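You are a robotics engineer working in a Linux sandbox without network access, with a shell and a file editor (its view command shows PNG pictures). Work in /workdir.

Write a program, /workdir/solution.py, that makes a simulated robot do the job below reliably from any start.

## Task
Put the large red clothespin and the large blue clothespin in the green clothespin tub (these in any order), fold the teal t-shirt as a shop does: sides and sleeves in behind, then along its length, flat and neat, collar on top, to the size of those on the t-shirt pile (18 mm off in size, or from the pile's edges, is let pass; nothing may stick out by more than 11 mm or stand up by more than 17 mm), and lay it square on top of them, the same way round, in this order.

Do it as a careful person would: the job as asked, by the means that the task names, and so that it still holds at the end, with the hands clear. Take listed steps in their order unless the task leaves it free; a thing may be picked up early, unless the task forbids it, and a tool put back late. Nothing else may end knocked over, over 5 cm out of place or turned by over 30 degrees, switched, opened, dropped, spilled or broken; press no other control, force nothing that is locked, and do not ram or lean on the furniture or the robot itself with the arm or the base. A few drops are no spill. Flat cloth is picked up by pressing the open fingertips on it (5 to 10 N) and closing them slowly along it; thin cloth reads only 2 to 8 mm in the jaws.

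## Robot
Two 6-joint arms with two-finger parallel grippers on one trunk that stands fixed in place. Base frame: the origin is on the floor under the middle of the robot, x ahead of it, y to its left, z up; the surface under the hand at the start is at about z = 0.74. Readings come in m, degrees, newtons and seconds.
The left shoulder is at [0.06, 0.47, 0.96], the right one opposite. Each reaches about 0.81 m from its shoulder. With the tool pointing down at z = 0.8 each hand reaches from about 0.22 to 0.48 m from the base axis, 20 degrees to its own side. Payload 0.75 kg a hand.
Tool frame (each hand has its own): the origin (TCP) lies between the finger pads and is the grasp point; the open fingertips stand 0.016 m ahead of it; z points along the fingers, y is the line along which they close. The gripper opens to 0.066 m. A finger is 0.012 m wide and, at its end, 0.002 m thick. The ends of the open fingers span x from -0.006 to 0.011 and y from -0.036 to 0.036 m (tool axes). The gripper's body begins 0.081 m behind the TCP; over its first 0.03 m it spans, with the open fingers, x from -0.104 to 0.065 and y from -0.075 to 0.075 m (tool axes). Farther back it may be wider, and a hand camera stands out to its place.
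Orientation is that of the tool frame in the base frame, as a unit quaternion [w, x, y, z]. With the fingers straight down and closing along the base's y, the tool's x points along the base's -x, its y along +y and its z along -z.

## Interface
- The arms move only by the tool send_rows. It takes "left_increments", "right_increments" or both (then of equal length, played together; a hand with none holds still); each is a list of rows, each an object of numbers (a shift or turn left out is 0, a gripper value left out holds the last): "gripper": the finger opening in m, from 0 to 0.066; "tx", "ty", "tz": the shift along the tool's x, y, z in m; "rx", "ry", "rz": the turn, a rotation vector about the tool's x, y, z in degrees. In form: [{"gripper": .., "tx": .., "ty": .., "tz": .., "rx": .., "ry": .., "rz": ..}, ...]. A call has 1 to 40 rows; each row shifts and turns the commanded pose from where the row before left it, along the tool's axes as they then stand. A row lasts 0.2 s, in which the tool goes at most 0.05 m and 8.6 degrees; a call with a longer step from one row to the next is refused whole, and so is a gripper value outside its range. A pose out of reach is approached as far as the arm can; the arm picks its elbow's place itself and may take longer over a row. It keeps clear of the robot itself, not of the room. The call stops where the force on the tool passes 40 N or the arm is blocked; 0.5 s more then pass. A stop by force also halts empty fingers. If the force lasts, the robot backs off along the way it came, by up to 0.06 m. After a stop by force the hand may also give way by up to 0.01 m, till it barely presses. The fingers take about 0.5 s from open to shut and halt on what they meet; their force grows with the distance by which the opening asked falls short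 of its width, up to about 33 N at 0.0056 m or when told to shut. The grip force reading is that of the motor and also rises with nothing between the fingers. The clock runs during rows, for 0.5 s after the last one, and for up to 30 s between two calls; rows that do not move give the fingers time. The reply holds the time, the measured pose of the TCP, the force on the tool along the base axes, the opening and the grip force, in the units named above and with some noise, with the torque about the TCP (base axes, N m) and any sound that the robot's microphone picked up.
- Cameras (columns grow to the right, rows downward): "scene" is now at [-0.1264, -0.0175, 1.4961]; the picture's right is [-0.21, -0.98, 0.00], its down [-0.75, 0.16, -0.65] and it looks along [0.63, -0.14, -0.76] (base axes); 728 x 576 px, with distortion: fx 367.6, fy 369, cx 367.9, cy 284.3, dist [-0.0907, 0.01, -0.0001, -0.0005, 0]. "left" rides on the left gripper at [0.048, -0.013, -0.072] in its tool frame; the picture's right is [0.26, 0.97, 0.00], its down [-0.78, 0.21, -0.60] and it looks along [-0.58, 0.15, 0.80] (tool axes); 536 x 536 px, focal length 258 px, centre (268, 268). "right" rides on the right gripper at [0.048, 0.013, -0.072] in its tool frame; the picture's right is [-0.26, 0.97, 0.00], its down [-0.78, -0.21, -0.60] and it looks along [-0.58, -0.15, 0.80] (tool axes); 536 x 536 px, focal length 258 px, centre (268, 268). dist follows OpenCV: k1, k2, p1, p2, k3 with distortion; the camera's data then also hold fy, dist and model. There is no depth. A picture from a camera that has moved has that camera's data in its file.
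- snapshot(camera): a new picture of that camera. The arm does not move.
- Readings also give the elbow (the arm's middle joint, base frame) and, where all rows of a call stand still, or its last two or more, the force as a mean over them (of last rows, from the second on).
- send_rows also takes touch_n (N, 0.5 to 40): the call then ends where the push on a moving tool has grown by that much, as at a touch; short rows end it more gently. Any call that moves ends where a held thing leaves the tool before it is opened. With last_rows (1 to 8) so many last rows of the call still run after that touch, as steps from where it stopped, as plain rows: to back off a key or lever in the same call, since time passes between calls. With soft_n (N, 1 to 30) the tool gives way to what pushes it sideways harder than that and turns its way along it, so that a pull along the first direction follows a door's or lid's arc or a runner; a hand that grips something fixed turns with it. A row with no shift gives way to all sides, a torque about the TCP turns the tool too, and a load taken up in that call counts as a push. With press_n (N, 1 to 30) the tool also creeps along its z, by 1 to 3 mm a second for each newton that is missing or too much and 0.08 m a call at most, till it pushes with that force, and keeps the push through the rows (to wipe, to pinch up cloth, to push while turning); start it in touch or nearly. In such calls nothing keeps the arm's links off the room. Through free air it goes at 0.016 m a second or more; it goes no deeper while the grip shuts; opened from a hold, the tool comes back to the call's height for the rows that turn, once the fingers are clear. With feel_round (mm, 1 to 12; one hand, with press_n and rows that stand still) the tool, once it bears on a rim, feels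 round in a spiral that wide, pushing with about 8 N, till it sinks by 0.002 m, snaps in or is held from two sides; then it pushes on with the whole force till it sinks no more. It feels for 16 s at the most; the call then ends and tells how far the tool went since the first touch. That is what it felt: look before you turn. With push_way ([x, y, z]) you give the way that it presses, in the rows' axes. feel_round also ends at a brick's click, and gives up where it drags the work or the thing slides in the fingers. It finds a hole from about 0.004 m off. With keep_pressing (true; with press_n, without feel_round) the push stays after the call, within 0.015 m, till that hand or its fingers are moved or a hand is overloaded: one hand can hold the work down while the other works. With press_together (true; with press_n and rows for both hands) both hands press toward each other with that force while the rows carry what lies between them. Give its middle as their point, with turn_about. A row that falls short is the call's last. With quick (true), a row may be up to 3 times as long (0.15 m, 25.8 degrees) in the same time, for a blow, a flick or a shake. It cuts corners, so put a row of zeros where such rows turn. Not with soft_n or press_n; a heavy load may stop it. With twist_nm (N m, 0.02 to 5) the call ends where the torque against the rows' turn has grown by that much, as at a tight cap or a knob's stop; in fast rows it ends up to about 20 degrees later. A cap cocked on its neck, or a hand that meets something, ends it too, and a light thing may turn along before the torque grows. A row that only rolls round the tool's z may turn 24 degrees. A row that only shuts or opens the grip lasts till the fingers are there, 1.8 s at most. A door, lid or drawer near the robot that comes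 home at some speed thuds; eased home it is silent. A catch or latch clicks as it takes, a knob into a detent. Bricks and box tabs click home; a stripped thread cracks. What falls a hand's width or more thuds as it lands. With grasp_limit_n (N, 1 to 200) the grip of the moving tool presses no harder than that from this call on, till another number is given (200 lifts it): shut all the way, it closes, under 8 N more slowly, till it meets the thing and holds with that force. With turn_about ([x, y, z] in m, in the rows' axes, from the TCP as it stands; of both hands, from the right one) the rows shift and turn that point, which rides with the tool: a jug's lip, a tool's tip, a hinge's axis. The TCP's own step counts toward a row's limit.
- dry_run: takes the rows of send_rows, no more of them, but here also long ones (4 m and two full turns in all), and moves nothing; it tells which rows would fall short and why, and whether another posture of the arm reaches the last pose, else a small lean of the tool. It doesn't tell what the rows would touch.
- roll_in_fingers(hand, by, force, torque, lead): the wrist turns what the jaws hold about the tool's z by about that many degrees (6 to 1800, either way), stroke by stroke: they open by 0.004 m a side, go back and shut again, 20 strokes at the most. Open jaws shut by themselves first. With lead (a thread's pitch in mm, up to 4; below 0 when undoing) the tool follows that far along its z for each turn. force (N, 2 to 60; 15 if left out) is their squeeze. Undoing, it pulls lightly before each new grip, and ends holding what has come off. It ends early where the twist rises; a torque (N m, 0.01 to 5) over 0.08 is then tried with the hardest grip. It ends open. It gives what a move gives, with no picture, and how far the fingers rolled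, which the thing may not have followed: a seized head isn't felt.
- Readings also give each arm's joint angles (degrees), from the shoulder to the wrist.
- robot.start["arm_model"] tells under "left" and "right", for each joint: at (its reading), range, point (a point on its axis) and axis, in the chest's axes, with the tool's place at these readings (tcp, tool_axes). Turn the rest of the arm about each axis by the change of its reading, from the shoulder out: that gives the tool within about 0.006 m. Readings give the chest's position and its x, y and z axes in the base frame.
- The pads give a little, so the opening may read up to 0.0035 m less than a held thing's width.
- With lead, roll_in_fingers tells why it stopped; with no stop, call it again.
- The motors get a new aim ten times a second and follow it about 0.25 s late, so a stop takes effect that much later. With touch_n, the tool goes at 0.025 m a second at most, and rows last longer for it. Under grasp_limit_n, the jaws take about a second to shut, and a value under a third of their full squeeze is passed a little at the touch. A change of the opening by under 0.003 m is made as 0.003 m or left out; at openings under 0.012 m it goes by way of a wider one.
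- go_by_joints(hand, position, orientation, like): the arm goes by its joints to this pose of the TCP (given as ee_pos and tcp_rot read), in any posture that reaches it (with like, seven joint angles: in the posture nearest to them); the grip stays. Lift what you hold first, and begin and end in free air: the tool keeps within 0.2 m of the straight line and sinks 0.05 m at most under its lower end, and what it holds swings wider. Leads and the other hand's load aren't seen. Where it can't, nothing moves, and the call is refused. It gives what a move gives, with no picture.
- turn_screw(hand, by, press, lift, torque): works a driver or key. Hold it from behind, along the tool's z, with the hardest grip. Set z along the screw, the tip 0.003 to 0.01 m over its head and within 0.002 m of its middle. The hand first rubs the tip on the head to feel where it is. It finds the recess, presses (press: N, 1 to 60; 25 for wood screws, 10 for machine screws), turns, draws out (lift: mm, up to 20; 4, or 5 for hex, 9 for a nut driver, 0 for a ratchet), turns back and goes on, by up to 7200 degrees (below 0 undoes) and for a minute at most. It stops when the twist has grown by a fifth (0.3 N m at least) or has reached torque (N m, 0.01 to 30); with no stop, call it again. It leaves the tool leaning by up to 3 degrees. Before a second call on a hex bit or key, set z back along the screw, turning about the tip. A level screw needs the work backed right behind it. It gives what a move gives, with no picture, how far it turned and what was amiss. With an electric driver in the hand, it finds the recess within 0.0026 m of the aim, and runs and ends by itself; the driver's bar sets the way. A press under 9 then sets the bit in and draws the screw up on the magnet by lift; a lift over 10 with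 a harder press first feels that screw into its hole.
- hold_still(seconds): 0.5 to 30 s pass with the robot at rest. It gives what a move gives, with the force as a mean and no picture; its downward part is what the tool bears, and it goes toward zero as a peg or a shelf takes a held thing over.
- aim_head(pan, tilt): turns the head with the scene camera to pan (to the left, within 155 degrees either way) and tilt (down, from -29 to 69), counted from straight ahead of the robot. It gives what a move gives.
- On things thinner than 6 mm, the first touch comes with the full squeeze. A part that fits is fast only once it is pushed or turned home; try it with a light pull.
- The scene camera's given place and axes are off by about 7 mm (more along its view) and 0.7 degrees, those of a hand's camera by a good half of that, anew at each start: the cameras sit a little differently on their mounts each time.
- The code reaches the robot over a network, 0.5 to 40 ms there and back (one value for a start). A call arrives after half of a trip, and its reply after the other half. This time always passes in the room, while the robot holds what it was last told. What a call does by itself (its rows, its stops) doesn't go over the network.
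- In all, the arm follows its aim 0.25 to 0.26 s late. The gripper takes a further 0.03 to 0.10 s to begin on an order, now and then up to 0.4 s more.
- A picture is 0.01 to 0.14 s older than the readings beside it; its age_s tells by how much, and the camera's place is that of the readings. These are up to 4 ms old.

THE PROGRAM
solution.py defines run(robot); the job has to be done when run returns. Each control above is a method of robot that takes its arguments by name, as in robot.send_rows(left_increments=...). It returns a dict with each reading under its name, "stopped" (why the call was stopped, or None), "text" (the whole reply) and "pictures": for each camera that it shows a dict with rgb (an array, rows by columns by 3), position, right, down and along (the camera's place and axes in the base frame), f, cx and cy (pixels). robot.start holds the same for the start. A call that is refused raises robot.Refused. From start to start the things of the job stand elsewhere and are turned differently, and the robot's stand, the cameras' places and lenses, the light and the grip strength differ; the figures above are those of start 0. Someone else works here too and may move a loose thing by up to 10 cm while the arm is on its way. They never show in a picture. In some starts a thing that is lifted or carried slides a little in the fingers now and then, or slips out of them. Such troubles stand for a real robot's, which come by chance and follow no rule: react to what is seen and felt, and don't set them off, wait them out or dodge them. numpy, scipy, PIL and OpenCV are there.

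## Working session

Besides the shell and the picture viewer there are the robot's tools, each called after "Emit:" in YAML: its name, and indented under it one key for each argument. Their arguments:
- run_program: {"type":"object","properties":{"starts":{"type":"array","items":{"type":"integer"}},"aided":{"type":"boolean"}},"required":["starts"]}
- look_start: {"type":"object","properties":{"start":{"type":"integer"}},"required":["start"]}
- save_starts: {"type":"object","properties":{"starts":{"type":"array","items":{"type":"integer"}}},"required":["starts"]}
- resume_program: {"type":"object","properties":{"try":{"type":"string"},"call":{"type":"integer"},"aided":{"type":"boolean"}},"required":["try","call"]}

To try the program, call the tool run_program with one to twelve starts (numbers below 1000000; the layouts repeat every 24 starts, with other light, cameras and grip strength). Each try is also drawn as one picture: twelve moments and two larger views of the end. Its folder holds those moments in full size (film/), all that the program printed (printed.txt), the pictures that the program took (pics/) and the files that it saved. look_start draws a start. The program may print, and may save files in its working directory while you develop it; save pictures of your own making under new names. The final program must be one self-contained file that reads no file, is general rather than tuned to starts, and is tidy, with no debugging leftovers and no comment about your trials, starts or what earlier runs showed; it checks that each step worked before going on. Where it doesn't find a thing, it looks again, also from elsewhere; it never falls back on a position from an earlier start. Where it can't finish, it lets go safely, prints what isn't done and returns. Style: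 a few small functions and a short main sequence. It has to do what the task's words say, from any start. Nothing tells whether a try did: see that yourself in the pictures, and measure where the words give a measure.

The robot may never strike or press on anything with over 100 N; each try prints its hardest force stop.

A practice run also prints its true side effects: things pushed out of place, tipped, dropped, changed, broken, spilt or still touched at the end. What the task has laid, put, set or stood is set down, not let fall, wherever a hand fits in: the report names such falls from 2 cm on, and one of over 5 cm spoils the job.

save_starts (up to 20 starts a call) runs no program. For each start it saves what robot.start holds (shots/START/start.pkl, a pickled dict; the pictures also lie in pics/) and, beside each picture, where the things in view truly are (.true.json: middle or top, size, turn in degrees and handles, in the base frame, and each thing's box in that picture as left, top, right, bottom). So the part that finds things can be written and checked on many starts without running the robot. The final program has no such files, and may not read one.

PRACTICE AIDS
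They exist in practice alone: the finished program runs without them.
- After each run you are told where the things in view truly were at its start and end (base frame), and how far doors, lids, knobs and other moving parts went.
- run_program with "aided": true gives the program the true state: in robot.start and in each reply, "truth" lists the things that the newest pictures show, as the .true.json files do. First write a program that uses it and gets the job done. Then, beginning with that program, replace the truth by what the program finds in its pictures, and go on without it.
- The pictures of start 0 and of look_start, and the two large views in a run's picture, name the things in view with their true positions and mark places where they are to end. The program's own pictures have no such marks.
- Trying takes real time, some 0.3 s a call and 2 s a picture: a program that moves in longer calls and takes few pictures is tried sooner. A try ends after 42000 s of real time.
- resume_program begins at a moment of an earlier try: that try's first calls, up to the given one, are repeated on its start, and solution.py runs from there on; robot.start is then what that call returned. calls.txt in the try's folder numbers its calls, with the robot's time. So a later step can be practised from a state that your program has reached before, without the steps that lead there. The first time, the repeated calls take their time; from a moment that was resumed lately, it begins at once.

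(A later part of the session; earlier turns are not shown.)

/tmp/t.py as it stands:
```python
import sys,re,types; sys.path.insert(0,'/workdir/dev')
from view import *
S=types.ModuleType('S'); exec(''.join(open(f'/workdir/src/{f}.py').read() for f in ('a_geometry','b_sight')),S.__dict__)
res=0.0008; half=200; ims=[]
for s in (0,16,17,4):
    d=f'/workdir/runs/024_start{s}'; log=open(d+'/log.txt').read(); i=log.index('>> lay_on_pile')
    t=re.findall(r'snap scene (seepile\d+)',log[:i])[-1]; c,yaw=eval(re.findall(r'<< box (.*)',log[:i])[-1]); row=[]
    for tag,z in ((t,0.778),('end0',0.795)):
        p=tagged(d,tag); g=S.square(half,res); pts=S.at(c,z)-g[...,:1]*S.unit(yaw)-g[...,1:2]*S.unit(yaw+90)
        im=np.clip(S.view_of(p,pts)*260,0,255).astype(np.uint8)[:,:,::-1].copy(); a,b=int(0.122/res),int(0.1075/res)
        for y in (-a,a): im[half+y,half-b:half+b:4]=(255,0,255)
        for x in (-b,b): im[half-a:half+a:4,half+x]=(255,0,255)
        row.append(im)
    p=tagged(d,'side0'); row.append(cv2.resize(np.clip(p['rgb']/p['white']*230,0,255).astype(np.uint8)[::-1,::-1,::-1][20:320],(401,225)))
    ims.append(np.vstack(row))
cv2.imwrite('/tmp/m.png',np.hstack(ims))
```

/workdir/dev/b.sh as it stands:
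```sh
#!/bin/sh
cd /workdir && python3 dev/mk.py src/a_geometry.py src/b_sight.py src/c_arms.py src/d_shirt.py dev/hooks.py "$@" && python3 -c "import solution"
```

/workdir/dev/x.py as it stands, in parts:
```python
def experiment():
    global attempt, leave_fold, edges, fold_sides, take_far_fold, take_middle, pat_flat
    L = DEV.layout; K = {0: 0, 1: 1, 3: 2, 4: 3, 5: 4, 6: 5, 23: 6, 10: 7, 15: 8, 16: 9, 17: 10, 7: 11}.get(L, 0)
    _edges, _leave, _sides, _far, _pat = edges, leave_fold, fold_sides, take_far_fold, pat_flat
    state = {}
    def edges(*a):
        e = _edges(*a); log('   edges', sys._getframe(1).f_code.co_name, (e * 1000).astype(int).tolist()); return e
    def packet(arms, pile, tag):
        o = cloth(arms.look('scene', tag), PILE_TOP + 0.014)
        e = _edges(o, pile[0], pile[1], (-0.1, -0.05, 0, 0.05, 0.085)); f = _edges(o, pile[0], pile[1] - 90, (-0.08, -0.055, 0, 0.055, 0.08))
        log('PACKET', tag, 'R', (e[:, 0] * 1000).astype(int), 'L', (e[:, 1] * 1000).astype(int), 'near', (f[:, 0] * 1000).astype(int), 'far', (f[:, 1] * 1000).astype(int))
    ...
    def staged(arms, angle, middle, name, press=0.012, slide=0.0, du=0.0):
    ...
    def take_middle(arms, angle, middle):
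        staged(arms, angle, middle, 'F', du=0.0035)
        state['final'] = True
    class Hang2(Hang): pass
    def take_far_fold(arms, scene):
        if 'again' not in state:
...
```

```bash
cd /workdir; python3 dev/t.py 0 2>&1 | head -30;  grep -v '!!' /tmp/dry/log.txt | cut -c1-150 | sed -n '/TRIAL F/,/end2/p' | grep -v STAGE | head -60
```

```text
WRIST right [ 0.461 -0.128  0.944] [-80.  55. 174.] t 421.3
WRIST right [ 0.449 -0.088  0.93 ] [ -82.   60. -178.] t 421.5
WRIST right [ 0.438 -0.049  0.915] [ -83.   65. -171.] t 421.7
FAR right [0.403 0.069 0.792] 0.599
LOW right [0.403 0.069 0.792] 0.726
FAR right [0.403 0.069 0.773] 0.605
WRIST right [0.403 0.069 0.773] [ -81.   80. -172.] t 423.3
LOW right [0.403 0.069 0.773] 0.707
FAR right [0.403 0.069 0.753] 0.611
WRIST right [0.403 0.069 0.753] [ -80.   81. -174.] t 423.5
LOW right [0.403 0.069 0.753] 0.687
LOW right [0.403 0.054 0.754] 0.693
LOW right [0.404 0.038 0.755] 0.69
LOW right [0.404 0.032 0.756] 0.704
LOW right [0.404 0.026 0.757] 0.711
LOW right [0.403 0.019 0.757] 0.717
LOW right [0.403 0.013 0.758] 0.724
WRIST right [0.403 0.006 0.759] [ -60.   71. -174.] t 424.9
LOW right [0.403 0.006 0.759] 0.73
WRIST right [ 0.403 -0.     0.759] [-53.  76. 177.] t 425.1
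LOW right [ 0.403 -0.     0.759] 0.736
WRIST right [ 0.404 -0.008  0.76 ] [-47.  75. 172.] t 425.3
0 433.4
TRIAL F -80.07 [0.4031, 0.1309, 0.0] 0.012 0.0 0.004
#205 t=305.8 r=7 l [0.455 0.142 0.786] [-170  -29   -5] err=[0 0 0] F=[-0.2, -0.3, 0.4] w=0.06
#205 t=305.8 r=7 r [0.343 0.118 0.786] [15 37 10] err=[0 0 0] F=[0.2, 0.8, 0.0] w=0.06
#206 snap left FhL 
#207 snap right FhR 
#208 t=306.9 r=7 l [0.455 0.142 0.75 ] [-170  -29   -5] err=[0 0 0] F=[-0.2, -0.3, 0.4] w=0.06
#208 t=306.9 r=7 r [0.343 0.118 0.75 ] [15 37 10] err=[0 0 0] F=[0.2, 0.8, 0.0] w=0.06
#209 snap left FpL 
#210 snap right FpR 
#211 snap scene FpS own=[[0.485, -0.216, 0.743], [0.425, -0.2, 0.741], [0.506, -0.033, 0.741], [0.524, -0.251, 0.745]] neck=[0.539, -0.223, 0.742] ope
#212 t=307.8 r=7 l [0.455 0.142 0.747] [-170  -29   -5] err=[0 0 0] F=[-0.2, -0.3, 0.4] w=0.036
#212 t=307.8 r=7 r [0.343 0.118 0.747] [15 37 10] err=[0 0 0] F=[0.2, 0.8, 0.0] w=0.036
#213 snap left FmL 
#214 snap right FmR 
#215 snap scene FmS own=[[0.485, -0.216, 0.743], [0.425, -0.2, 0.741], [0.506, -0.033, 0.741], [0.524, -0.251, 0.745]] neck=[0.539, -0.223, 0.742] ope
#216 t=308.9 r=8 l [0.455 0.142 0.747] [-170  -29   -5] err=[0 0 0] F=[-0.2, -0.3, 0.4] w=0.007
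#216 t=308.9 r=8 r [0.343 0.118 0.747] [15 37 10] err=[0 0 0] F=[0.2, 0.8, 0.0] w=0.007
#217 snap left FcL 
#218 snap right FcR 
#219 snap scene FcS own=[[0.485, -0.216, 0.743], [0.425, -0.2, 0.741], [0.506, -0.033, 0.741], [0.524, -0.251, 0.745]] neck=[0.539, -0.223, 0.742] ope
#220 t=310.8 r=8 l [0.458 0.14  0.865] [-170  -26   -4] err=[0 0 0] F=[-0.2, -0.3, 0.4] w=0.007
#220 t=310.8 r=8 r [0.339 0.119 0.864] [ 9 37  9] err=[0 0 0] F=[0.2, 0.8, 0.0] w=0.007
#221 snap left FuL 
#222 snap right FuR 
#223 snap scene FuS own=[[0.485, -0.216, 0.743], [0.425, -0.2, 0.741], [0.506, -0.033, 0.741], [0.524, -0.251, 0.745]] neck=[0.539, -0.223, 0.742] ope
#224 t=314.9 r=8 l [0.458 0.005 1.072] [-96  27 -39] err=[0 0 0] F=[-0.2, -0.3, 0.4] w=0.007
#224 t=314.9 r=8 r [ 0.471 -0.134  1.07 ] [108  16  54] err=[0 0 0] F=[0.2, 0.8, 0.0] w=0.007
#225 t=321.0 r=8 l [ 0.314 -0.167  0.823] [-81  21 -33] err=[0 0 0] F=[-0.2, -0.3, 0.4] w=0.007
#225 t=321.0 r=8 r [ 0.348 -0.301  0.821] [110  -1  47] err=[0 0 0] F=[0.2, 0.8, 0.0] w=0.007
#226 snap scene layonpile0 own=[[0.485, -0.216, 0.743], [0.425, -0.2, 0.741], [0.506, -0.033, 0.741], [0.524, -0.251, 0.745]] neck=[0.539, -0.223, 0.7
   edges lay_on_pile [[-72, 127], [-35, 90]]
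#227 t=322.9 r=8 l [ 0.46  -0.143  1.001] [-91  34 -46] err=[0 0 0] F=[-0.2, -0.3, 0.4] w=0.007
#227 t=322.9 r=8 r [ 0.495 -0.282  0.999] [122   3  64] err=[0 0 0] F=[0.2, 0.8, 0.0] w=0.007
#228 t=328.8 r=8 l [ 0.317 -0.182  0.823] [-81  21 -33] err=[0 0 0] F=[-0.2, -0.3, 0.4] w=0.007
#228 t=328.8 r=8 r [ 0.351 -0.316  0.821] [110  -1  47] err=[0 0 0] F=[0.2, 0.8, 0.0] w=0.007
#229 snap scene layonpile1 own=[[0.485, -0.216, 0.743], [0.425, -0.2, 0.741], [0.506, -0.033, 0.741], [0.524, -0.251, 0.745]] neck=[0.539, -0.223, 0.7
   edges lay_on_pile [[-72, 127], [-35, 90]]
#230 t=330.7 r=8 l [ 0.463 -0.157  1.   ] [-94  36 -49] err=[0 0 0] F=[-0.2, -0.3, 0.4] w=0.007
#230 t=330.7 r=8 r [ 0.499 -0.297  0.999] [122   3  64] err=[0 0 0] F=[0.2, 0.8, 0.0] w=0.007
#231 t=336.6 r=9 l [ 0.321 -0.196  0.822] [-81  21 -36] err=[0 0 0] F=[-0.2, -0.3, 0.4] w=0.007
#231 t=336.6 r=9 r [ 0.355 -0.33   0.821] [110  -1  47] err=[0 0 0] F=[0.2, 0.8, 0.0] w=0.007
#232 snap scene layonpile2 own=[[0.485, -0.216, 0.743], [0.425, -0.2, 0.741], [0.506, -0.033, 0.741], [0.524, -0.251, 0.745]] neck=[0.539, -0.223, 0.7
   edges lay_on_pile [[-72, 127], [-35, 90]]
#233 t=337.3 r=9 l [ 0.321 -0.196  0.817] [-81  21 -36] err=[0 0 0] F=[-0.2, -0.3, 0.4] w=0.007
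#233 t=337.3 r=9 r [ 0.355 -0.33   0.816] [110  -1  47] err=[0 0 0] F=[0.2, 0.8, 0.0] w=0.007
HANG {'asides': {'left': 0.05, 'right': -0.056}, 'outs': {'left': 26.0, 'right': 37.83}, 'roll': 22, 'wider': 0.013}
#234 snap scene pulled own=[[0.485, -0.216, 0.743], [0.425, -0.2, 0.741], [0.506, -0.033, 0.741], [0.524, -0.251, 0.745]] neck=[0.539, -0.223, 0.742] 
PACKET pulled R [-70 -72 -70 -67 -31] L [132 131 132 130  86] near [-151 -151 -151 -151 -151] far [75 66 69 57 44]
#235 t=339.0 r=9 l [ 0.309 -0.176  0.85 ] [-81  21 -36] err=[0 0 0] F=[-0.2, -0.3, 0.4] w=0.03
#235 t=339.0 r=9 r [ 0.355 -0.356  0.847] [110  -1  47] err=[0 0 0] F=[0.2, 0.8, 0.0] w=0.03
#236 t=343.1 r=9 l [0.33 0.5  1.  ] [0 0 0] err=[0 0 0] F=[-0.2, -0.3, 0.4] w=0.03
#236 t=343.1 r=9 r [ 0.33 -0.5   1.  ] [0 0 0] err=[0 0 0] F=[0.2, 0.8, 0.0] w=0.03
#237 snap scene end0 own=[[0.485, -0.216, 0.743], [0.425, -0.2, 0.741], [0.506, -0.033, 0.741], [0.524, -0.251, 0.745]] neck=[0.539, -0.223, 0.742] op
PACKET end0 R [-70 -72 -70 -67 -31] L [132 131 132 130  86] near [-151 -151 -151 -151 -151] far [75 66 69 57 44]
#238 snap scene end0b own=[[0.485, -0.216, 0.743], [0.425, -0.2, 0.741], [0.506, -0.033, 0.741], [0.524, -0.251, 0.745]] neck=[0.539, -0.223, 0.742] o
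DRAG neck [ 0.03   0.11  -0.044  0.078]
#239 t=345.6 r=9 r [ 0.52  -0.228  0.846] [14  0  0] err=[0 0 0] F=[0.2, 0.8, 0.0] w=0.03
#240 t=346.7 r=9 r [ 0.52  -0.228  0.801] [14  0  0] err=[0 0 0] F=[0.2, 0.8, 0.0] w=0.03
#241 t=347.6 r=9 r [ 0.52  -0.228  0.801] [14  0  0] err=[0 0 0] F=[0.2, 0.8, 0.0] w=0.007
#242 snap right dragR 
```

```bash
cd /workdir; python3 - <<'E'
s=open('dev/x.py').read()
s=s.replace("""        staged(arms, angle, middle, 'F', du=0.0035)
        state['final'] = True
    class Hang2(Hang): pass
""","""        state['hang'] = staged(arms, angle, middle, 'F', du=0.0035)
    _Hang = Hang
    def Hang(*a): return state.pop('hang') if 'hang' in state else _Hang(*a)
""").replace("take_middle, pat_flat\n","take_middle, pat_flat, Hang\n")
open('dev/x.py','w').write(s)
E
sh dev/b.sh dev/x.py && python3 dev/t.py 0 2>&1 | tail -1; grep HANG /tmp/dry/log.txt
```

```text
0 433.6
HANG {'asides': {'left': 0.047, 'right': -0.053}, 'outs': {'left': 29.0, 'right': 37.83}, 'roll': 22, 'wider': 0.013}
```

Emit:
run_program:
  starts: [0,1,3,4,5,6,7,10,15,16,17,23]
  aided: true

```text
start 0: the program ran to its end; ended at 532 s after 288 calls; force stops 0; side effects: none; picture: runs/026_start0/film.png
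truly, at the start (base frame, m): large red clothespin middle [0.292, 0.067, 0.748], turned 167.0 degrees; peg tub top [0.553, 0.215, 0.744], turned -64.0 degrees; large blue clothespin middle [0.448, 0.064, 0.748], turned -96.0 degrees; teal t-shirt middle [0.483, -0.173, 0.768], its own corners (two of the hem, then the upper outer ends) [[0.485, -0.216, 0.743], [0.425, -0.2, 0.741], [0.506, -0.033, 0.741], [0.524, -0.251, 0.745]], the middle of its top edge [0.539, -0.223, 0.742], 22% lying open
truly, at the end (base frame, m): large red clothespin middle [0.635, 0.419, 0.752], turned 119.0 degrees; peg tub top [0.656, 0.43, 0.744], turned -67.0 degrees; large blue clothespin middle [0.668, 0.437, 0.752], turned -70.0 degrees; teal t-shirt middle [0.382, 0.022, 0.753], its own corners (two of the hem, then the upper outer ends) [[0.45, 0.105, 0.742], [0.316, 0.229, 0.752], [0.544, 0.164, 0.747], [0.296, -0.239, 0.745]], the middle of its top edge [0.474, -0.103, 0.742], 49% lying open; folded orange t-shirt middle [0.491, -0.525, 0.771], turned -92.0 degrees; folded yellow t-shirt middle [0.5, -0.524, 0.75], turned -95.0 degrees; green clothespin tub middle [0.656, 0.43, 0.76], turned -67.0 degrees; red shop towel middle [0.623, 0.676, 0.758], its own corners [[0.579, 0.685, 0.741], [0.543, 0.618, 0.755], [0.661, 0.527, 0.742], [0.641, 0.803, 0.741]], 33% lying open
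Not done: fold the t-shirt onto the pile; put the pile back; put the tub back (the t-shirt does not come to lie flat)

start 1: the program ran to its end; ended at 629 s after 346 calls; force stops 3, the hardest at 61 N; side effects: none; picture: runs/026_start1/film.png
truly, at the start (base frame, m): large red clothespin middle [0.439, 0.055, 0.748], turned -58.0 degrees; peg tub top [0.531, 0.215, 0.744], turned -55.0 degrees; large blue clothespin middle [0.288, 0.086, 0.748], turned -112.0 degrees; teal t-shirt middle [0.479, -0.22, 0.768], its own corners (two of the hem, then the upper outer ends) [[0.495, -0.26, 0.743], [0.433, -0.265, 0.741], [0.455, -0.08, 0.741], [0.543, -0.28, 0.745]], the middle of its top edge [0.549, -0.249, 0.742], 22% lying open; green clothespin tub middle [0.531, 0.215, 0.76], turned -55.0 degrees
truly, at the end (base frame, m): large red clothespin middle [0.527, 0.201, 0.752], turned -65.0 degrees; peg tub top [0.54, 0.211, 0.744], turned -62.0 degrees; large blue clothespin middle [0.554, 0.214, 0.752], turned -62.0 degrees; teal t-shirt middle [0.499, -0.539, 0.793], its own corners (two of the hem, then the upper outer ends) [[0.588, -0.448, 0.783], [0.645, -0.54, 0.792], [0.524, -0.487, 0.793], [0.527, -0.569, 0.801]], the middle of its top edge [0.6, -0.482, 0.788], 27% lying open; folded orange t-shirt middle [0.507, -0.544, 0.771], turned -65.0 degrees; folded yellow t-shirt middle [0.515, -0.54, 0.75], turned -65.0 degrees; red shop towel middle [0.623, 0.677, 0.758], its own corners [[0.579, 0.685, 0.741], [0.543, 0.618, 0.755], [0.661, 0.528, 0.742], [0.64, 0.804, 0.741]], 33% lying open; green clothespin tub middle [0.54, 0.211, 0.76], turned -62.0 degrees

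start 3: the program ran to its end; ended at 559 s after 311 calls; force stops 0; side effects: none; picture: runs/026_start3/film.png
truly, at the start (base frame, m): large red clothespin middle [0.242, 0.277, 0.748], turned 79.0 degrees; peg tub top [0.46, 0.087, 0.744], turned -106.0 degrees; large blue clothespin middle [0.314, 0.074, 0.748], turned -57.0 degrees; teal t-shirt middle [0.303, -0.173, 0.768], its own corners (two of the hem, then the upper outer ends) [[0.307, -0.215, 0.743], [0.246, -0.203, 0.741], [0.317, -0.031, 0.741], [0.348, -0.248, 0.745]], the middle of its top edge [0.362, -0.219, 0.742], 22% lying open; green clothespin tub middle [0.46, 0.087, 0.76], turned -106.0 degrees
truly, at the end (base frame, m): large red clothespin middle [0.45, 0.1, 0.752], turned 77.0 degrees; peg tub top [0.465, 0.094, 0.744], turned -103.0 degrees; large blue clothespin middle [0.472, 0.088, 0.752], turned -99.0 degrees; teal t-shirt middle [0.415, -0.512, 0.793], its own corners (two of the hem, then the upper outer ends) [[0.509, -0.469, 0.79], [0.566, -0.522, 0.792], [0.426, -0.509, 0.791], [0.487, -0.525, 0.788]], the middle of its top edge [0.525, -0.511, 0.797], 28% lying open; red shop towel middle [0.523, 0.676, 0.758], its own corners [[0.479, 0.685, 0.741], [0.443, 0.618, 0.755], [0.561, 0.527, 0.742], [0.541, 0.803, 0.741]], 33% lying open; folded orange t-shirt middle [0.426, -0.517, 0.771], turned -76.0 degrees; folded yellow t-shirt middle [0.439, -0.508, 0.75], turned -78.0 degrees

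start 4: the program ran to its end; ended at 632 s after 369 calls; force stops 8, the hardest at 40 N; side effects: none; picture: runs/026_start4/film.png
truly, at the start (base frame, m): large red clothespin middle [0.302, 0.197, 0.748], turned -70.0 degrees; peg tub top [0.554, 0.218, 0.744], turned -124.0 degrees; large blue clothespin middle [0.381, 0.116, 0.748], turned -107.0 degrees; teal t-shirt middle [0.47, -0.106, 0.768], its own corners (two of the hem, then the upper outer ends) [[0.484, -0.146, 0.743], [0.422, -0.149, 0.741], [0.45, 0.035, 0.741], [0.532, -0.168, 0.745]], the middle of its top edge [0.538, -0.137, 0.742], 22% lying open; green clothespin tub middle [0.554, 0.218, 0.76], turned -124.0 degrees
truly, at the end (base frame, m): large red clothespin middle [0.683, 0.402, 0.752], turned 63.0 degrees; peg tub top [0.654, 0.42, 0.744], turned -126.0 degrees; large blue clothespin middle [0.642, 0.429, 0.752], turned 55.0 degrees; teal t-shirt middle [0.378, -0.03, 0.748], its own corners (two of the hem, then the upper outer ends) [[0.284, 0.232, 0.744], [0.49, 0.128, 0.742], [0.436, -0.203, 0.741], [0.534, -0.017, 0.744]], the middle of its top edge [0.365, -0.239, 0.754], 54% lying open; folded orange t-shirt middle [0.432, -0.504, 0.771], turned -82.0 degrees; folded yellow t-shirt middle [0.444, -0.494, 0.75], turned -85.0 degrees; green clothespin tub middle [0.654, 0.42, 0.76], turned -126.0 degrees; red shop towel middle [0.623, 0.726, 0.758], its own corners [[0.579, 0.735, 0.741], [0.543, 0.668, 0.755], [0.661, 0.577, 0.742], [0.641, 0.853, 0.741]], 33% lying open
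Not done: fold the t-shirt onto the pile; put the pile back; put the tub back (the t-shirt does not come to lie flat)

start 5: the program ran to its end; ended at 688 s after 395 calls; force stops 2, the hardest at 40 N; side effects: none; picture: runs/026_start5/film.png
truly, at the start (base frame, m): large red clothespin middle [0.282, 0.29, 0.748], turned 41.0 degrees; peg tub top [0.544, 0.256, 0.744], turned -117.0 degrees; large blue clothespin middle [0.383, 0.234, 0.748], turned 91.0 degrees; teal t-shirt middle [0.474, -0.177, 0.768], its own corners (two of the hem, then the upper outer ends) [[0.494, -0.216, 0.743], [0.433, -0.227, 0.741], [0.435, -0.04, 0.741], [0.544, -0.231, 0.745]], the middle of its top edge [0.546, -0.199, 0.742], 22% lying open; green clothespin tub middle [0.544, 0.256, 0.76], turned -117.0 degrees
truly, at the end (base frame, m): large red clothespin middle [0.581, 0.244, 0.752], turned 75.0 degrees; peg tub top [0.568, 0.249, 0.744], turned -108.0 degrees; large blue clothespin middle [0.563, 0.262, 0.752], turned -104.0 degrees; teal t-shirt middle [0.493, -0.481, 0.795], its own corners (two of the hem, then the upper outer ends) [[0.613, -0.424, 0.799], [0.617, -0.474, 0.794], [0.531, -0.451, 0.79], [0.536, -0.547, 0.805]], the middle of its top edge [0.594, -0.478, 0.816], 26% lying open; folded orange t-shirt middle [0.494, -0.49, 0.771], turned -83.0 degrees; folded yellow t-shirt middle [0.506, -0.484, 0.75], turned -83.0 degrees; green clothespin tub middle [0.568, 0.249, 0.76], turned -108.0 degrees; red shop towel middle [0.623, 0.726, 0.758], its own corners [[0.579, 0.735, 0.741], [0.543, 0.668, 0.755], [0.661, 0.577, 0.742], [0.641, 0.853, 0.741]], 33% lying open

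start 6: the program ran to its end; ended at 550 s after 319 calls; force stops 0; side effects: none; picture: runs/026_start6/film.png
truly, at the start (base frame, m): large red clothespin middle [0.328, 0.131, 0.748], turned -88.0 degrees; peg tub top [0.586, 0.096, 0.744], turned -123.0 degrees; large blue clothespin middle [0.397, 0.208, 0.748], turned 88.0 degrees; teal t-shirt middle [0.536, -0.2, 0.768], its own corners (two of the hem, then the upper outer ends) [[0.551, -0.24, 0.743], [0.489, -0.244, 0.741], [0.513, -0.059, 0.741], [0.599, -0.261, 0.745]], the middle of its top edge [0.605, -0.229, 0.742], 22% lying open; green clothespin tub middle [0.586, 0.096, 0.76], turned -123.0 degrees
truly, at the end (base frame, m): large red clothespin middle [0.58, 0.114, 0.752], turned -125.0 degrees; peg tub top [0.585, 0.111, 0.744], turned -124.0 degrees; large blue clothespin middle [0.574, 0.106, 0.768], turned -123.0 degrees; teal t-shirt middle [0.52, -0.581, 0.793], its own corners (two of the hem, then the upper outer ends) [[0.632, -0.52, 0.791], [0.674, -0.61, 0.786], [0.544, -0.55, 0.787], [0.581, -0.587, 0.788]], the middle of its top edge [0.625, -0.58, 0.797], 28% lying open; folded orange t-shirt middle [0.522, -0.592, 0.771], turned -70.0 degrees; folded yellow t-shirt middle [0.529, -0.584, 0.75], turned -73.0 degrees; red shop towel middle [0.673, 0.677, 0.758], its own corners [[0.629, 0.685, 0.741], [0.593, 0.618, 0.755], [0.711, 0.528, 0.742], [0.69, 0.804, 0.741]], 33% lying open

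start 7: the program ran to its end; ended at 701 s after 400 calls; force stops 1, the hardest at 40 N; side effects: none; picture: runs/026_start7/film.png
truly, at the start (base frame, m): large red clothespin middle [0.332, 0.145, 0.748], turned -72.0 degrees; peg tub top [0.534, 0.153, 0.744], turned -73.0 degrees; large blue clothespin middle [0.422, 0.123, 0.748], turned -74.0 degrees; teal t-shirt middle [0.521, -0.183, 0.768], its own corners (two of the hem, then the upper outer ends) [[0.517, -0.226, 0.743], [0.46, -0.202, 0.741], [0.564, -0.047, 0.741], [0.551, -0.266, 0.745]], the middle of its top edge [0.57, -0.241, 0.742], 22% lying open; green clothespin tub middle [0.534, 0.153, 0.76], turned -73.0 degrees
truly, at the end (base frame, m): large red clothespin middle [0.647, 0.424, 0.752], turned -77.0 degrees; peg tub top [0.659, 0.431, 0.744], turned -75.0 degrees; large blue clothespin middle [0.676, 0.434, 0.752], turned -75.0 degrees; teal t-shirt middle [0.423, 0.007, 0.749], its own corners (two of the hem, then the upper outer ends) [[0.271, 0.196, 0.755], [0.345, 0.157, 0.744], [0.687, 0.053, 0.749], [0.292, -0.176, 0.763]], the middle of its top edge [0.518, -0.174, 0.742], 68% lying open; folded orange t-shirt middle [0.572, -0.578, 0.771], turned -74.0 degrees; folded yellow t-shirt middle [0.582, -0.565, 0.75], turned -77.0 degrees; green clothespin tub middle [0.659, 0.431, 0.76], turned -75.0 degrees
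Not done: fold the t-shirt onto the pile; put the pile back; put the tub back (the t-shirt does not come to lie flat)

start 10: the program ran to its end; ended at 545 s after 326 calls; force stops 1, the hardest at 40 N; side effects: none; picture: runs/026_start10/film.png
truly, at the start (base frame, m): large red clothespin middle [0.302, 0.21, 0.748], turned 15.0 degrees; peg tub top [0.465, 0.265, 0.744], turned -108.0 degrees; large blue clothespin middle [0.263, 0.338, 0.748], turned -114.0 degrees; teal t-shirt middle [0.438, 0.036, 0.768], its own corners (two of the hem, then the upper outer ends) [[0.453, -0.004, 0.743], [0.392, -0.008, 0.741], [0.415, 0.177, 0.741], [0.502, -0.025, 0.745]], the middle of its top edge [0.507, 0.007, 0.742], 22% lying open; green clothespin tub middle [0.465, 0.265, 0.76], turned -108.0 degrees
truly, at the end (base frame, m): large red clothespin middle [0.466, 0.264, 0.752], turned -127.0 degrees; peg tub top [0.481, 0.255, 0.744], turned -116.0 degrees; large blue clothespin middle [0.501, 0.263, 0.752], turned -116.0 degrees; teal t-shirt middle [0.36, -0.466, 0.793], its own corners (two of the hem, then the upper outer ends) [[0.486, -0.351, 0.791], [0.489, -0.451, 0.793], [0.387, -0.411, 0.787], [0.375, -0.528, 0.804]], the middle of its top edge [0.471, -0.462, 0.794], 27% lying open; green clothespin tub middle [0.481, 0.255, 0.76], turned -116.0 degrees; folded orange t-shirt middle [0.372, -0.46, 0.771], turned -77.0 degrees; folded yellow t-shirt middle [0.382, -0.453, 0.75], turned -77.0 degrees

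start 15: the program ran to its end; ended at 693 s after 378 calls; force stops 1, the hardest at 40 N; side effects: none; picture: runs/026_start15/film.png
truly, at the start (base frame, m): large red clothespin middle [0.319, 0.225, 0.748], turned 55.0 degrees; peg tub top [0.564, 0.336, 0.744], turned -108.0 degrees; large blue clothespin middle [0.446, 0.231, 0.748], turned -133.0 degrees; teal t-shirt middle [0.472, 0.031, 0.768], its own corners (two of the hem, then the upper outer ends) [[0.46, -0.011, 0.743], [0.408, 0.024, 0.741], [0.54, 0.156, 0.741], [0.485, -0.057, 0.745]], the middle of its top edge [0.509, -0.035, 0.742], 22% lying open; green clothespin tub middle [0.564, 0.336, 0.76], turned -108.0 degrees
truly, at the end (base frame, m): large red clothespin middle [0.61, 0.324, 0.752], turned -114.0 degrees; peg tub top [0.574, 0.337, 0.744], turned -110.0 degrees; large blue clothespin middle [0.571, 0.35, 0.752], turned -115.0 degrees; teal t-shirt middle [0.372, -0.498, 0.792], its own corners (two of the hem, then the upper outer ends) [[0.486, -0.448, 0.792], [0.516, -0.523, 0.796], [0.419, -0.485, 0.793], [0.425, -0.507, 0.8]], the middle of its top edge [0.479, -0.479, 0.808], 26% lying open; green clothespin tub middle [0.574, 0.337, 0.76], turned -110.0 degrees; folded orange t-shirt middle [0.4, -0.484, 0.771], turned -74.0 degrees; folded yellow t-shirt middle [0.41, -0.477, 0.75], turned -73.0 degrees

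start 16: the program ran to its end; ended at 605 s after 325 calls; force stops 2, the hardest at 40 N; side effects: none; picture: runs/026_start16/film.png
truly, at the start (base frame, m): large red clothespin middle [0.306, 0.103, 0.748], turned -55.0 degrees; peg tub top [0.532, 0.129, 0.744], turned -114.0 degrees; large blue clothespin middle [0.276, 0.222, 0.748], turned -95.0 degrees; teal t-shirt middle [0.512, -0.122, 0.768], its own corners (two of the hem, then the upper outer ends) [[0.531, -0.161, 0.743], [0.47, -0.171, 0.741], [0.474, 0.015, 0.741], [0.582, -0.176, 0.745]], the middle of its top edge [0.584, -0.144, 0.742], 22% lying open; green clothespin tub middle [0.532, 0.129, 0.76], turned -114.0 degrees
truly, at the end (base frame, m): large red clothespin middle [0.52, 0.143, 0.752], turned -113.0 degrees; peg tub top [0.536, 0.135, 0.744], turned -114.0 degrees; large blue clothespin middle [0.548, 0.125, 0.752], turned -115.0 degrees; teal t-shirt middle [0.361, -0.563, 0.79], its own corners (two of the hem, then the upper outer ends) [[0.491, -0.473, 0.79], [0.504, -0.637, 0.771], [0.383, -0.556, 0.787], [0.444, -0.567, 0.787]], the middle of its top edge [0.456, -0.623, 0.792], 32% lying open; folded orange t-shirt middle [0.368, -0.549, 0.771], turned -93.0 degrees; folded yellow t-shirt middle [0.379, -0.549, 0.75], turned -90.0 degrees; red shop towel middle [0.623, 0.726, 0.758], its own corners [[0.579, 0.735, 0.741], [0.543, 0.668, 0.755], [0.661, 0.577, 0.742], [0.641, 0.853, 0.741]], 33% lying open

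start 17: the program ran to its end; ended at 852 s after 419 calls; force stops 1, the hardest at 40 N; side effects: none; picture: runs/026_start17/film.png
truly, at the start (base frame, m): large red clothespin middle [0.462, 0.135, 0.748], turned -122.0 degrees; peg tub top [0.576, 0.312, 0.744], turned -96.0 degrees; large blue clothespin middle [0.405, 0.284, 0.748], turned -122.0 degrees; teal t-shirt middle [0.501, -0.026, 0.768], its own corners (two of the hem, then the upper outer ends) [[0.498, -0.07, 0.743], [0.44, -0.048, 0.741], [0.538, 0.111, 0.741], [0.533, -0.109, 0.745]], the middle of its top edge [0.551, -0.082, 0.742], 22% lying open; green clothespin tub middle [0.576, 0.312, 0.76], turned -96.0 degrees
truly, at the end (base frame, m): large red clothespin middle [0.644, 0.427, 0.752], turned -101.0 degrees; peg tub top [0.66, 0.424, 0.744], turned -99.0 degrees; large blue clothespin middle [0.672, 0.425, 0.752], turned 80.0 degrees; teal t-shirt middle [0.438, 0.124, 0.751], its own corners (two of the hem, then the upper outer ends) [[0.484, 0.391, 0.742], [0.326, 0.316, 0.742], [0.463, 0.009, 0.741], [0.416, 0.018, 0.746]], the middle of its top edge [0.466, -0.066, 0.759], 50% lying open; folded orange t-shirt middle [0.443, -0.53, 0.771], turned -91.0 degrees; folded yellow t-shirt middle [0.452, -0.529, 0.75], turned -94.0 degrees; green clothespin tub middle [0.66, 0.424, 0.76], turned -99.0 degrees
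Not done: fold the t-shirt onto the pile; put the pile back; put the tub back (the sides are not folded in)

start 23: the program ran to its end; ended at 739 s after 422 calls; force stops 2, the hardest at 40 N; side effects: none; picture: runs/026_start23/film.png
truly, at the start (base frame, m): large red clothespin middle [0.294, 0.342, 0.748], turned 132.0 degrees; peg tub top [0.463, 0.253, 0.744], turned -93.0 degrees; large blue clothespin middle [0.272, 0.241, 0.748], turned -86.0 degrees; teal t-shirt middle [0.488, -0.028, 0.768], its own corners (two of the hem, then the upper outer ends) [[0.483, -0.071, 0.743], [0.426, -0.045, 0.741], [0.535, 0.107, 0.741], [0.515, -0.112, 0.745]], the middle of its top edge [0.535, -0.087, 0.742], 22% lying open; green clothespin tub middle [0.463, 0.253, 0.76], turned -93.0 degrees
truly, at the end (base frame, m): large red clothespin middle [0.468, 0.26, 0.752], turned 91.0 degrees; peg tub top [0.471, 0.256, 0.744], turned -92.0 degrees; large blue clothespin middle [0.487, 0.253, 0.752], turned -92.0 degrees; teal t-shirt middle [0.483, -0.491, 0.794], its own corners (two of the hem, then the upper outer ends) [[0.61, -0.465, 0.788], [0.587, -0.492, 0.813], [0.52, -0.491, 0.798], [0.541, -0.509, 0.819]], the middle of its top edge [0.589, -0.495, 0.82], 26% lying open; green clothespin tub middle [0.471, 0.256, 0.76], turned -92.0 degrees; folded orange t-shirt middle [0.484, -0.501, 0.771], turned -89.0 degrees; folded yellow t-shirt middle [0.494, -0.501, 0.75], turned -90.0 degrees
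```

```bash
cd /workdir; for s in 0 1 3 4 5 6 7 10 15 16 17 23; do echo "== $s: $(grep -E '^(TRIAL|MISS|>> (spread|turn_over|lay_by|lay_on|fold_sides)|DRAG)' runs/026_start$s/log.txt | awk '{ if ($1==">>") printf "%s ", $2; else if ($1=="MISS") printf "[MISS %s %s %s %s %s %s] ", $2,$3,$4,$5,$6,$7; else printf "%s%s ", $1,$2}')"; done; tail -1 runs/026_start17/log.txt | cut -c1-200; grep -h ' r=' runs/026_start17/log.txt | tail -1 | cut -c1-60
```

```text
== 0: spread lay_by_hem lay_by_side fold_sides TRIALA [MISS pinch the fingers caught no cloth] [MISS fold_sides the fingers caught no cloth] turn_over lay_by_side turn_over turn_over lay_by_side lay_by_side lay_by_side turn_over turn_over lay_by_hem turn_over [MISS pinch the fingers caught no cloth] [MISS turn_over the fingers caught no cloth] lay_by_hem turn_over turn_over [MISS pinch the fingers caught no cloth] [MISS turn_over the fingers caught no cloth] turn_over spread 
== 1: spread lay_by_hem lay_by_side fold_sides TRIALA [MISS pinch the fingers caught no cloth] [MISS fold_sides the fingers caught no cloth] turn_over turn_over turn_over [MISS pinch the fingers caught no cloth] [MISS turn_over the fingers caught no cloth] spread turn_over [MISS pinch stopped in row 5 (right] [MISS turn_over stopped in row 5 (right] turn_over [MISS pinch stopped in row 5 (right] [MISS turn_over stopped in row 5 (right] turn_over [MISS pinch stopped in row 6 (right] [MISS turn_over stopped in row 6 (right] spread turn_over lay_by_hem lay_by_side lay_by_side fold_sides lay_on_pile TRIALF DRAGshoulder 
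== 3: spread lay_by_hem lay_by_side fold_sides TRIALA TRIALB TRIALC TRIALD lay_on_pile TRIALF DRAGneck 
== 4: spread lay_by_hem lay_by_side fold_sides TRIALA TRIALB TRIALC [MISS pinch the fingers caught no cloth] [MISS fold_sides the fingers caught no cloth] turn_over [MISS pinch stopped in row 7 (left] [MISS turn_over stopped in row 7 (left] turn_over turn_over spread turn_over [MISS pinch stopped in row 6 (right] [MISS turn_over stopped in row 6 (right] turn_over turn_over spread turn_over [MISS pinch stopped in row 7 (right] [MISS turn_over stopped in row 7 (right] turn_over [MISS pinch stopped in row 7 (right] [MISS turn_over stopped in row 7 (right] turn_over [MISS pinch stopped in row 7 (right] [MISS turn_over stopped in row 7 (right] spread turn_over [MISS pinch stopped in row 6 (right] [MISS turn_over stopped in row 6 (right] turn_over [MISS pinch stopped in row 6 (right] [MISS turn_over stopped in row 6 (right] turn_over [MISS pinch stopped in row 7 (left] [MISS turn_over stopped in row 7 (left] spread [MISS pinch stopped in row 6 (left] [MISS spread stopped in row 6 (left] 
== 5: spread lay_by_hem lay_by_side fold_sides TRIALA TRIALB [MISS pinch the fingers caught no cloth] [MISS fold_sides the fingers caught no cloth] turn_over [MISS pinch the fingers caught no cloth] [MISS turn_over the fingers caught no cloth] turn_over [MISS pinch the fingers caught no cloth] [MISS turn_over the fingers caught no cloth] turn_over [MISS pinch the fingers caught no cloth] [MISS turn_over the fingers caught no cloth] spread turn_over [MISS pinch stopped in row 7 (right] [MISS turn_over stopped in row 7 (right] turn_over [MISS pinch stopped in row 7 (right] [MISS turn_over stopped in row 7 (right] turn_over lay_by_hem lay_by_side lay_by_side fold_sides lay_on_pile TRIALF DRAGneck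 
== 6: spread lay_by_hem lay_by_side fold_sides TRIALA TRIALB TRIALC TRIALD lay_on_pile TRIALF DRAGshoulder 
== 7: spread lay_by_hem lay_by_side lay_by_side lay_by_side fold_sides TRIALA TRIALB [MISS pinch the fingers caught no cloth] [MISS fold_sides the fingers caught no cloth] turn_over [MISS pinch the fingers caught no cloth] [MISS turn_over the fingers caught no cloth] turn_over turn_over lay_by_side lay_by_side lay_by_side spread [MISS pinch the fingers caught no cloth] [MISS spread the fingers caught no cloth] spread [MISS pinch the fingers caught no cloth] [MISS spread the fingers caught no cloth] spread turn_over lay_by_side [MISS pinch the fingers caught no cloth] [MISS lay_by_side the fingers caught no cloth] lay_by_side lay_by_side spread turn_over [MISS pinch stopped in row 7 (left] [MISS turn_over stopped in row 7 (left] turn_over 
== 10: spread lay_by_hem lay_by_side [MISS pinch stopped in row 3 (left] [MISS lay_by_side stopped in row 3 (left] lay_by_side fold_sides TRIALA TRIALB TRIALC TRIALD lay_on_pile TRIALF DRAGshoulder 
== 15: spread lay_by_hem lay_by_side fold_sides TRIALA TRIALB TRIALC [MISS pinch the fingers caught no cloth] [MISS fold_sides the fingers caught no cloth] turn_over turn_over turn_over [MISS pinch the fingers caught no cloth] [MISS turn_over the fingers caught no cloth] spread turn_over [MISS pinch stopped in row 7 (right] [MISS turn_over stopped in row 7 (right] turn_over lay_by_hem lay_by_side lay_by_side fold_sides lay_on_pile TRIALF DRAGneck 
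== 16: spread lay_by_hem lay_by_side fold_sides TRIALA TRIALB [MISS strip_of the sides are not folded] [MISS fold_sides the sides are not folded] turn_over turn_over [MISS pinch stopped in row 7 (left] [MISS turn_over stopped in row 7 (left] turn_over [MISS pinch stopped in row 7 (left] [MISS turn_over stopped in row 7 (left] spread turn_over lay_by_hem lay_by_side fold_sides lay_on_pile TRIALF DRAGshoulder 
== 17: spread spread spread [MISS pinch stopped in row 6 (left] [MISS spread stopped in row 6 (left] spread spread turn_over lay_by_hem lay_by_side lay_by_side lay_by_side spread turn_over lay_by_side turn_over turn_over lay_by_hem lay_by_side lay_by_side lay_by_side spread turn_over turn_over lay_by_hem lay_by_side lay_by_side fold_sides TRIALA TRIALB [MISS strip_of the sides are not folded] [MISS fold_sides the sides are not folded] 
== 23: spread lay_by_hem lay_by_side fold_sides TRIALA [MISS pinch the fingers caught no cloth] [MISS fold_sides the fingers caught no cloth] turn_over turn_over turn_over [MISS pinch the fingers caught no cloth] [MISS turn_over the fingers caught no cloth] spread turn_over [MISS pinch stopped in row 7 (left] [MISS turn_over stopped in row 7 (left] turn_over lay_by_side [MISS pinch the fingers caught no cloth] [MISS lay_by_side the fingers caught no cloth] lay_by_side [MISS pinch the fingers caught no cloth] [MISS lay_by_side the fingers caught no cloth] lay_by_side [MISS pinch the fingers caught no cloth] [MISS lay_by_side the fingers caught no cloth] spread turn_over [MISS pinch stopped in row 6 (right] [MISS turn_over stopped in row 6 (right] turn_over lay_by_hem lay_by_side fold_sides lay_on_pile TRIALF DRAGneck 
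#419 t=851.6 r=8175 r [ 0.33  -0.499  1.002] [0 0 1] err=[0 1 2] F=[-0.2, -1.4, 2.1] w=0.0353
#419 t=851.6 r=8175 r [ 0.33  -0.499  1.002] [0 0 1] err=[0 
```

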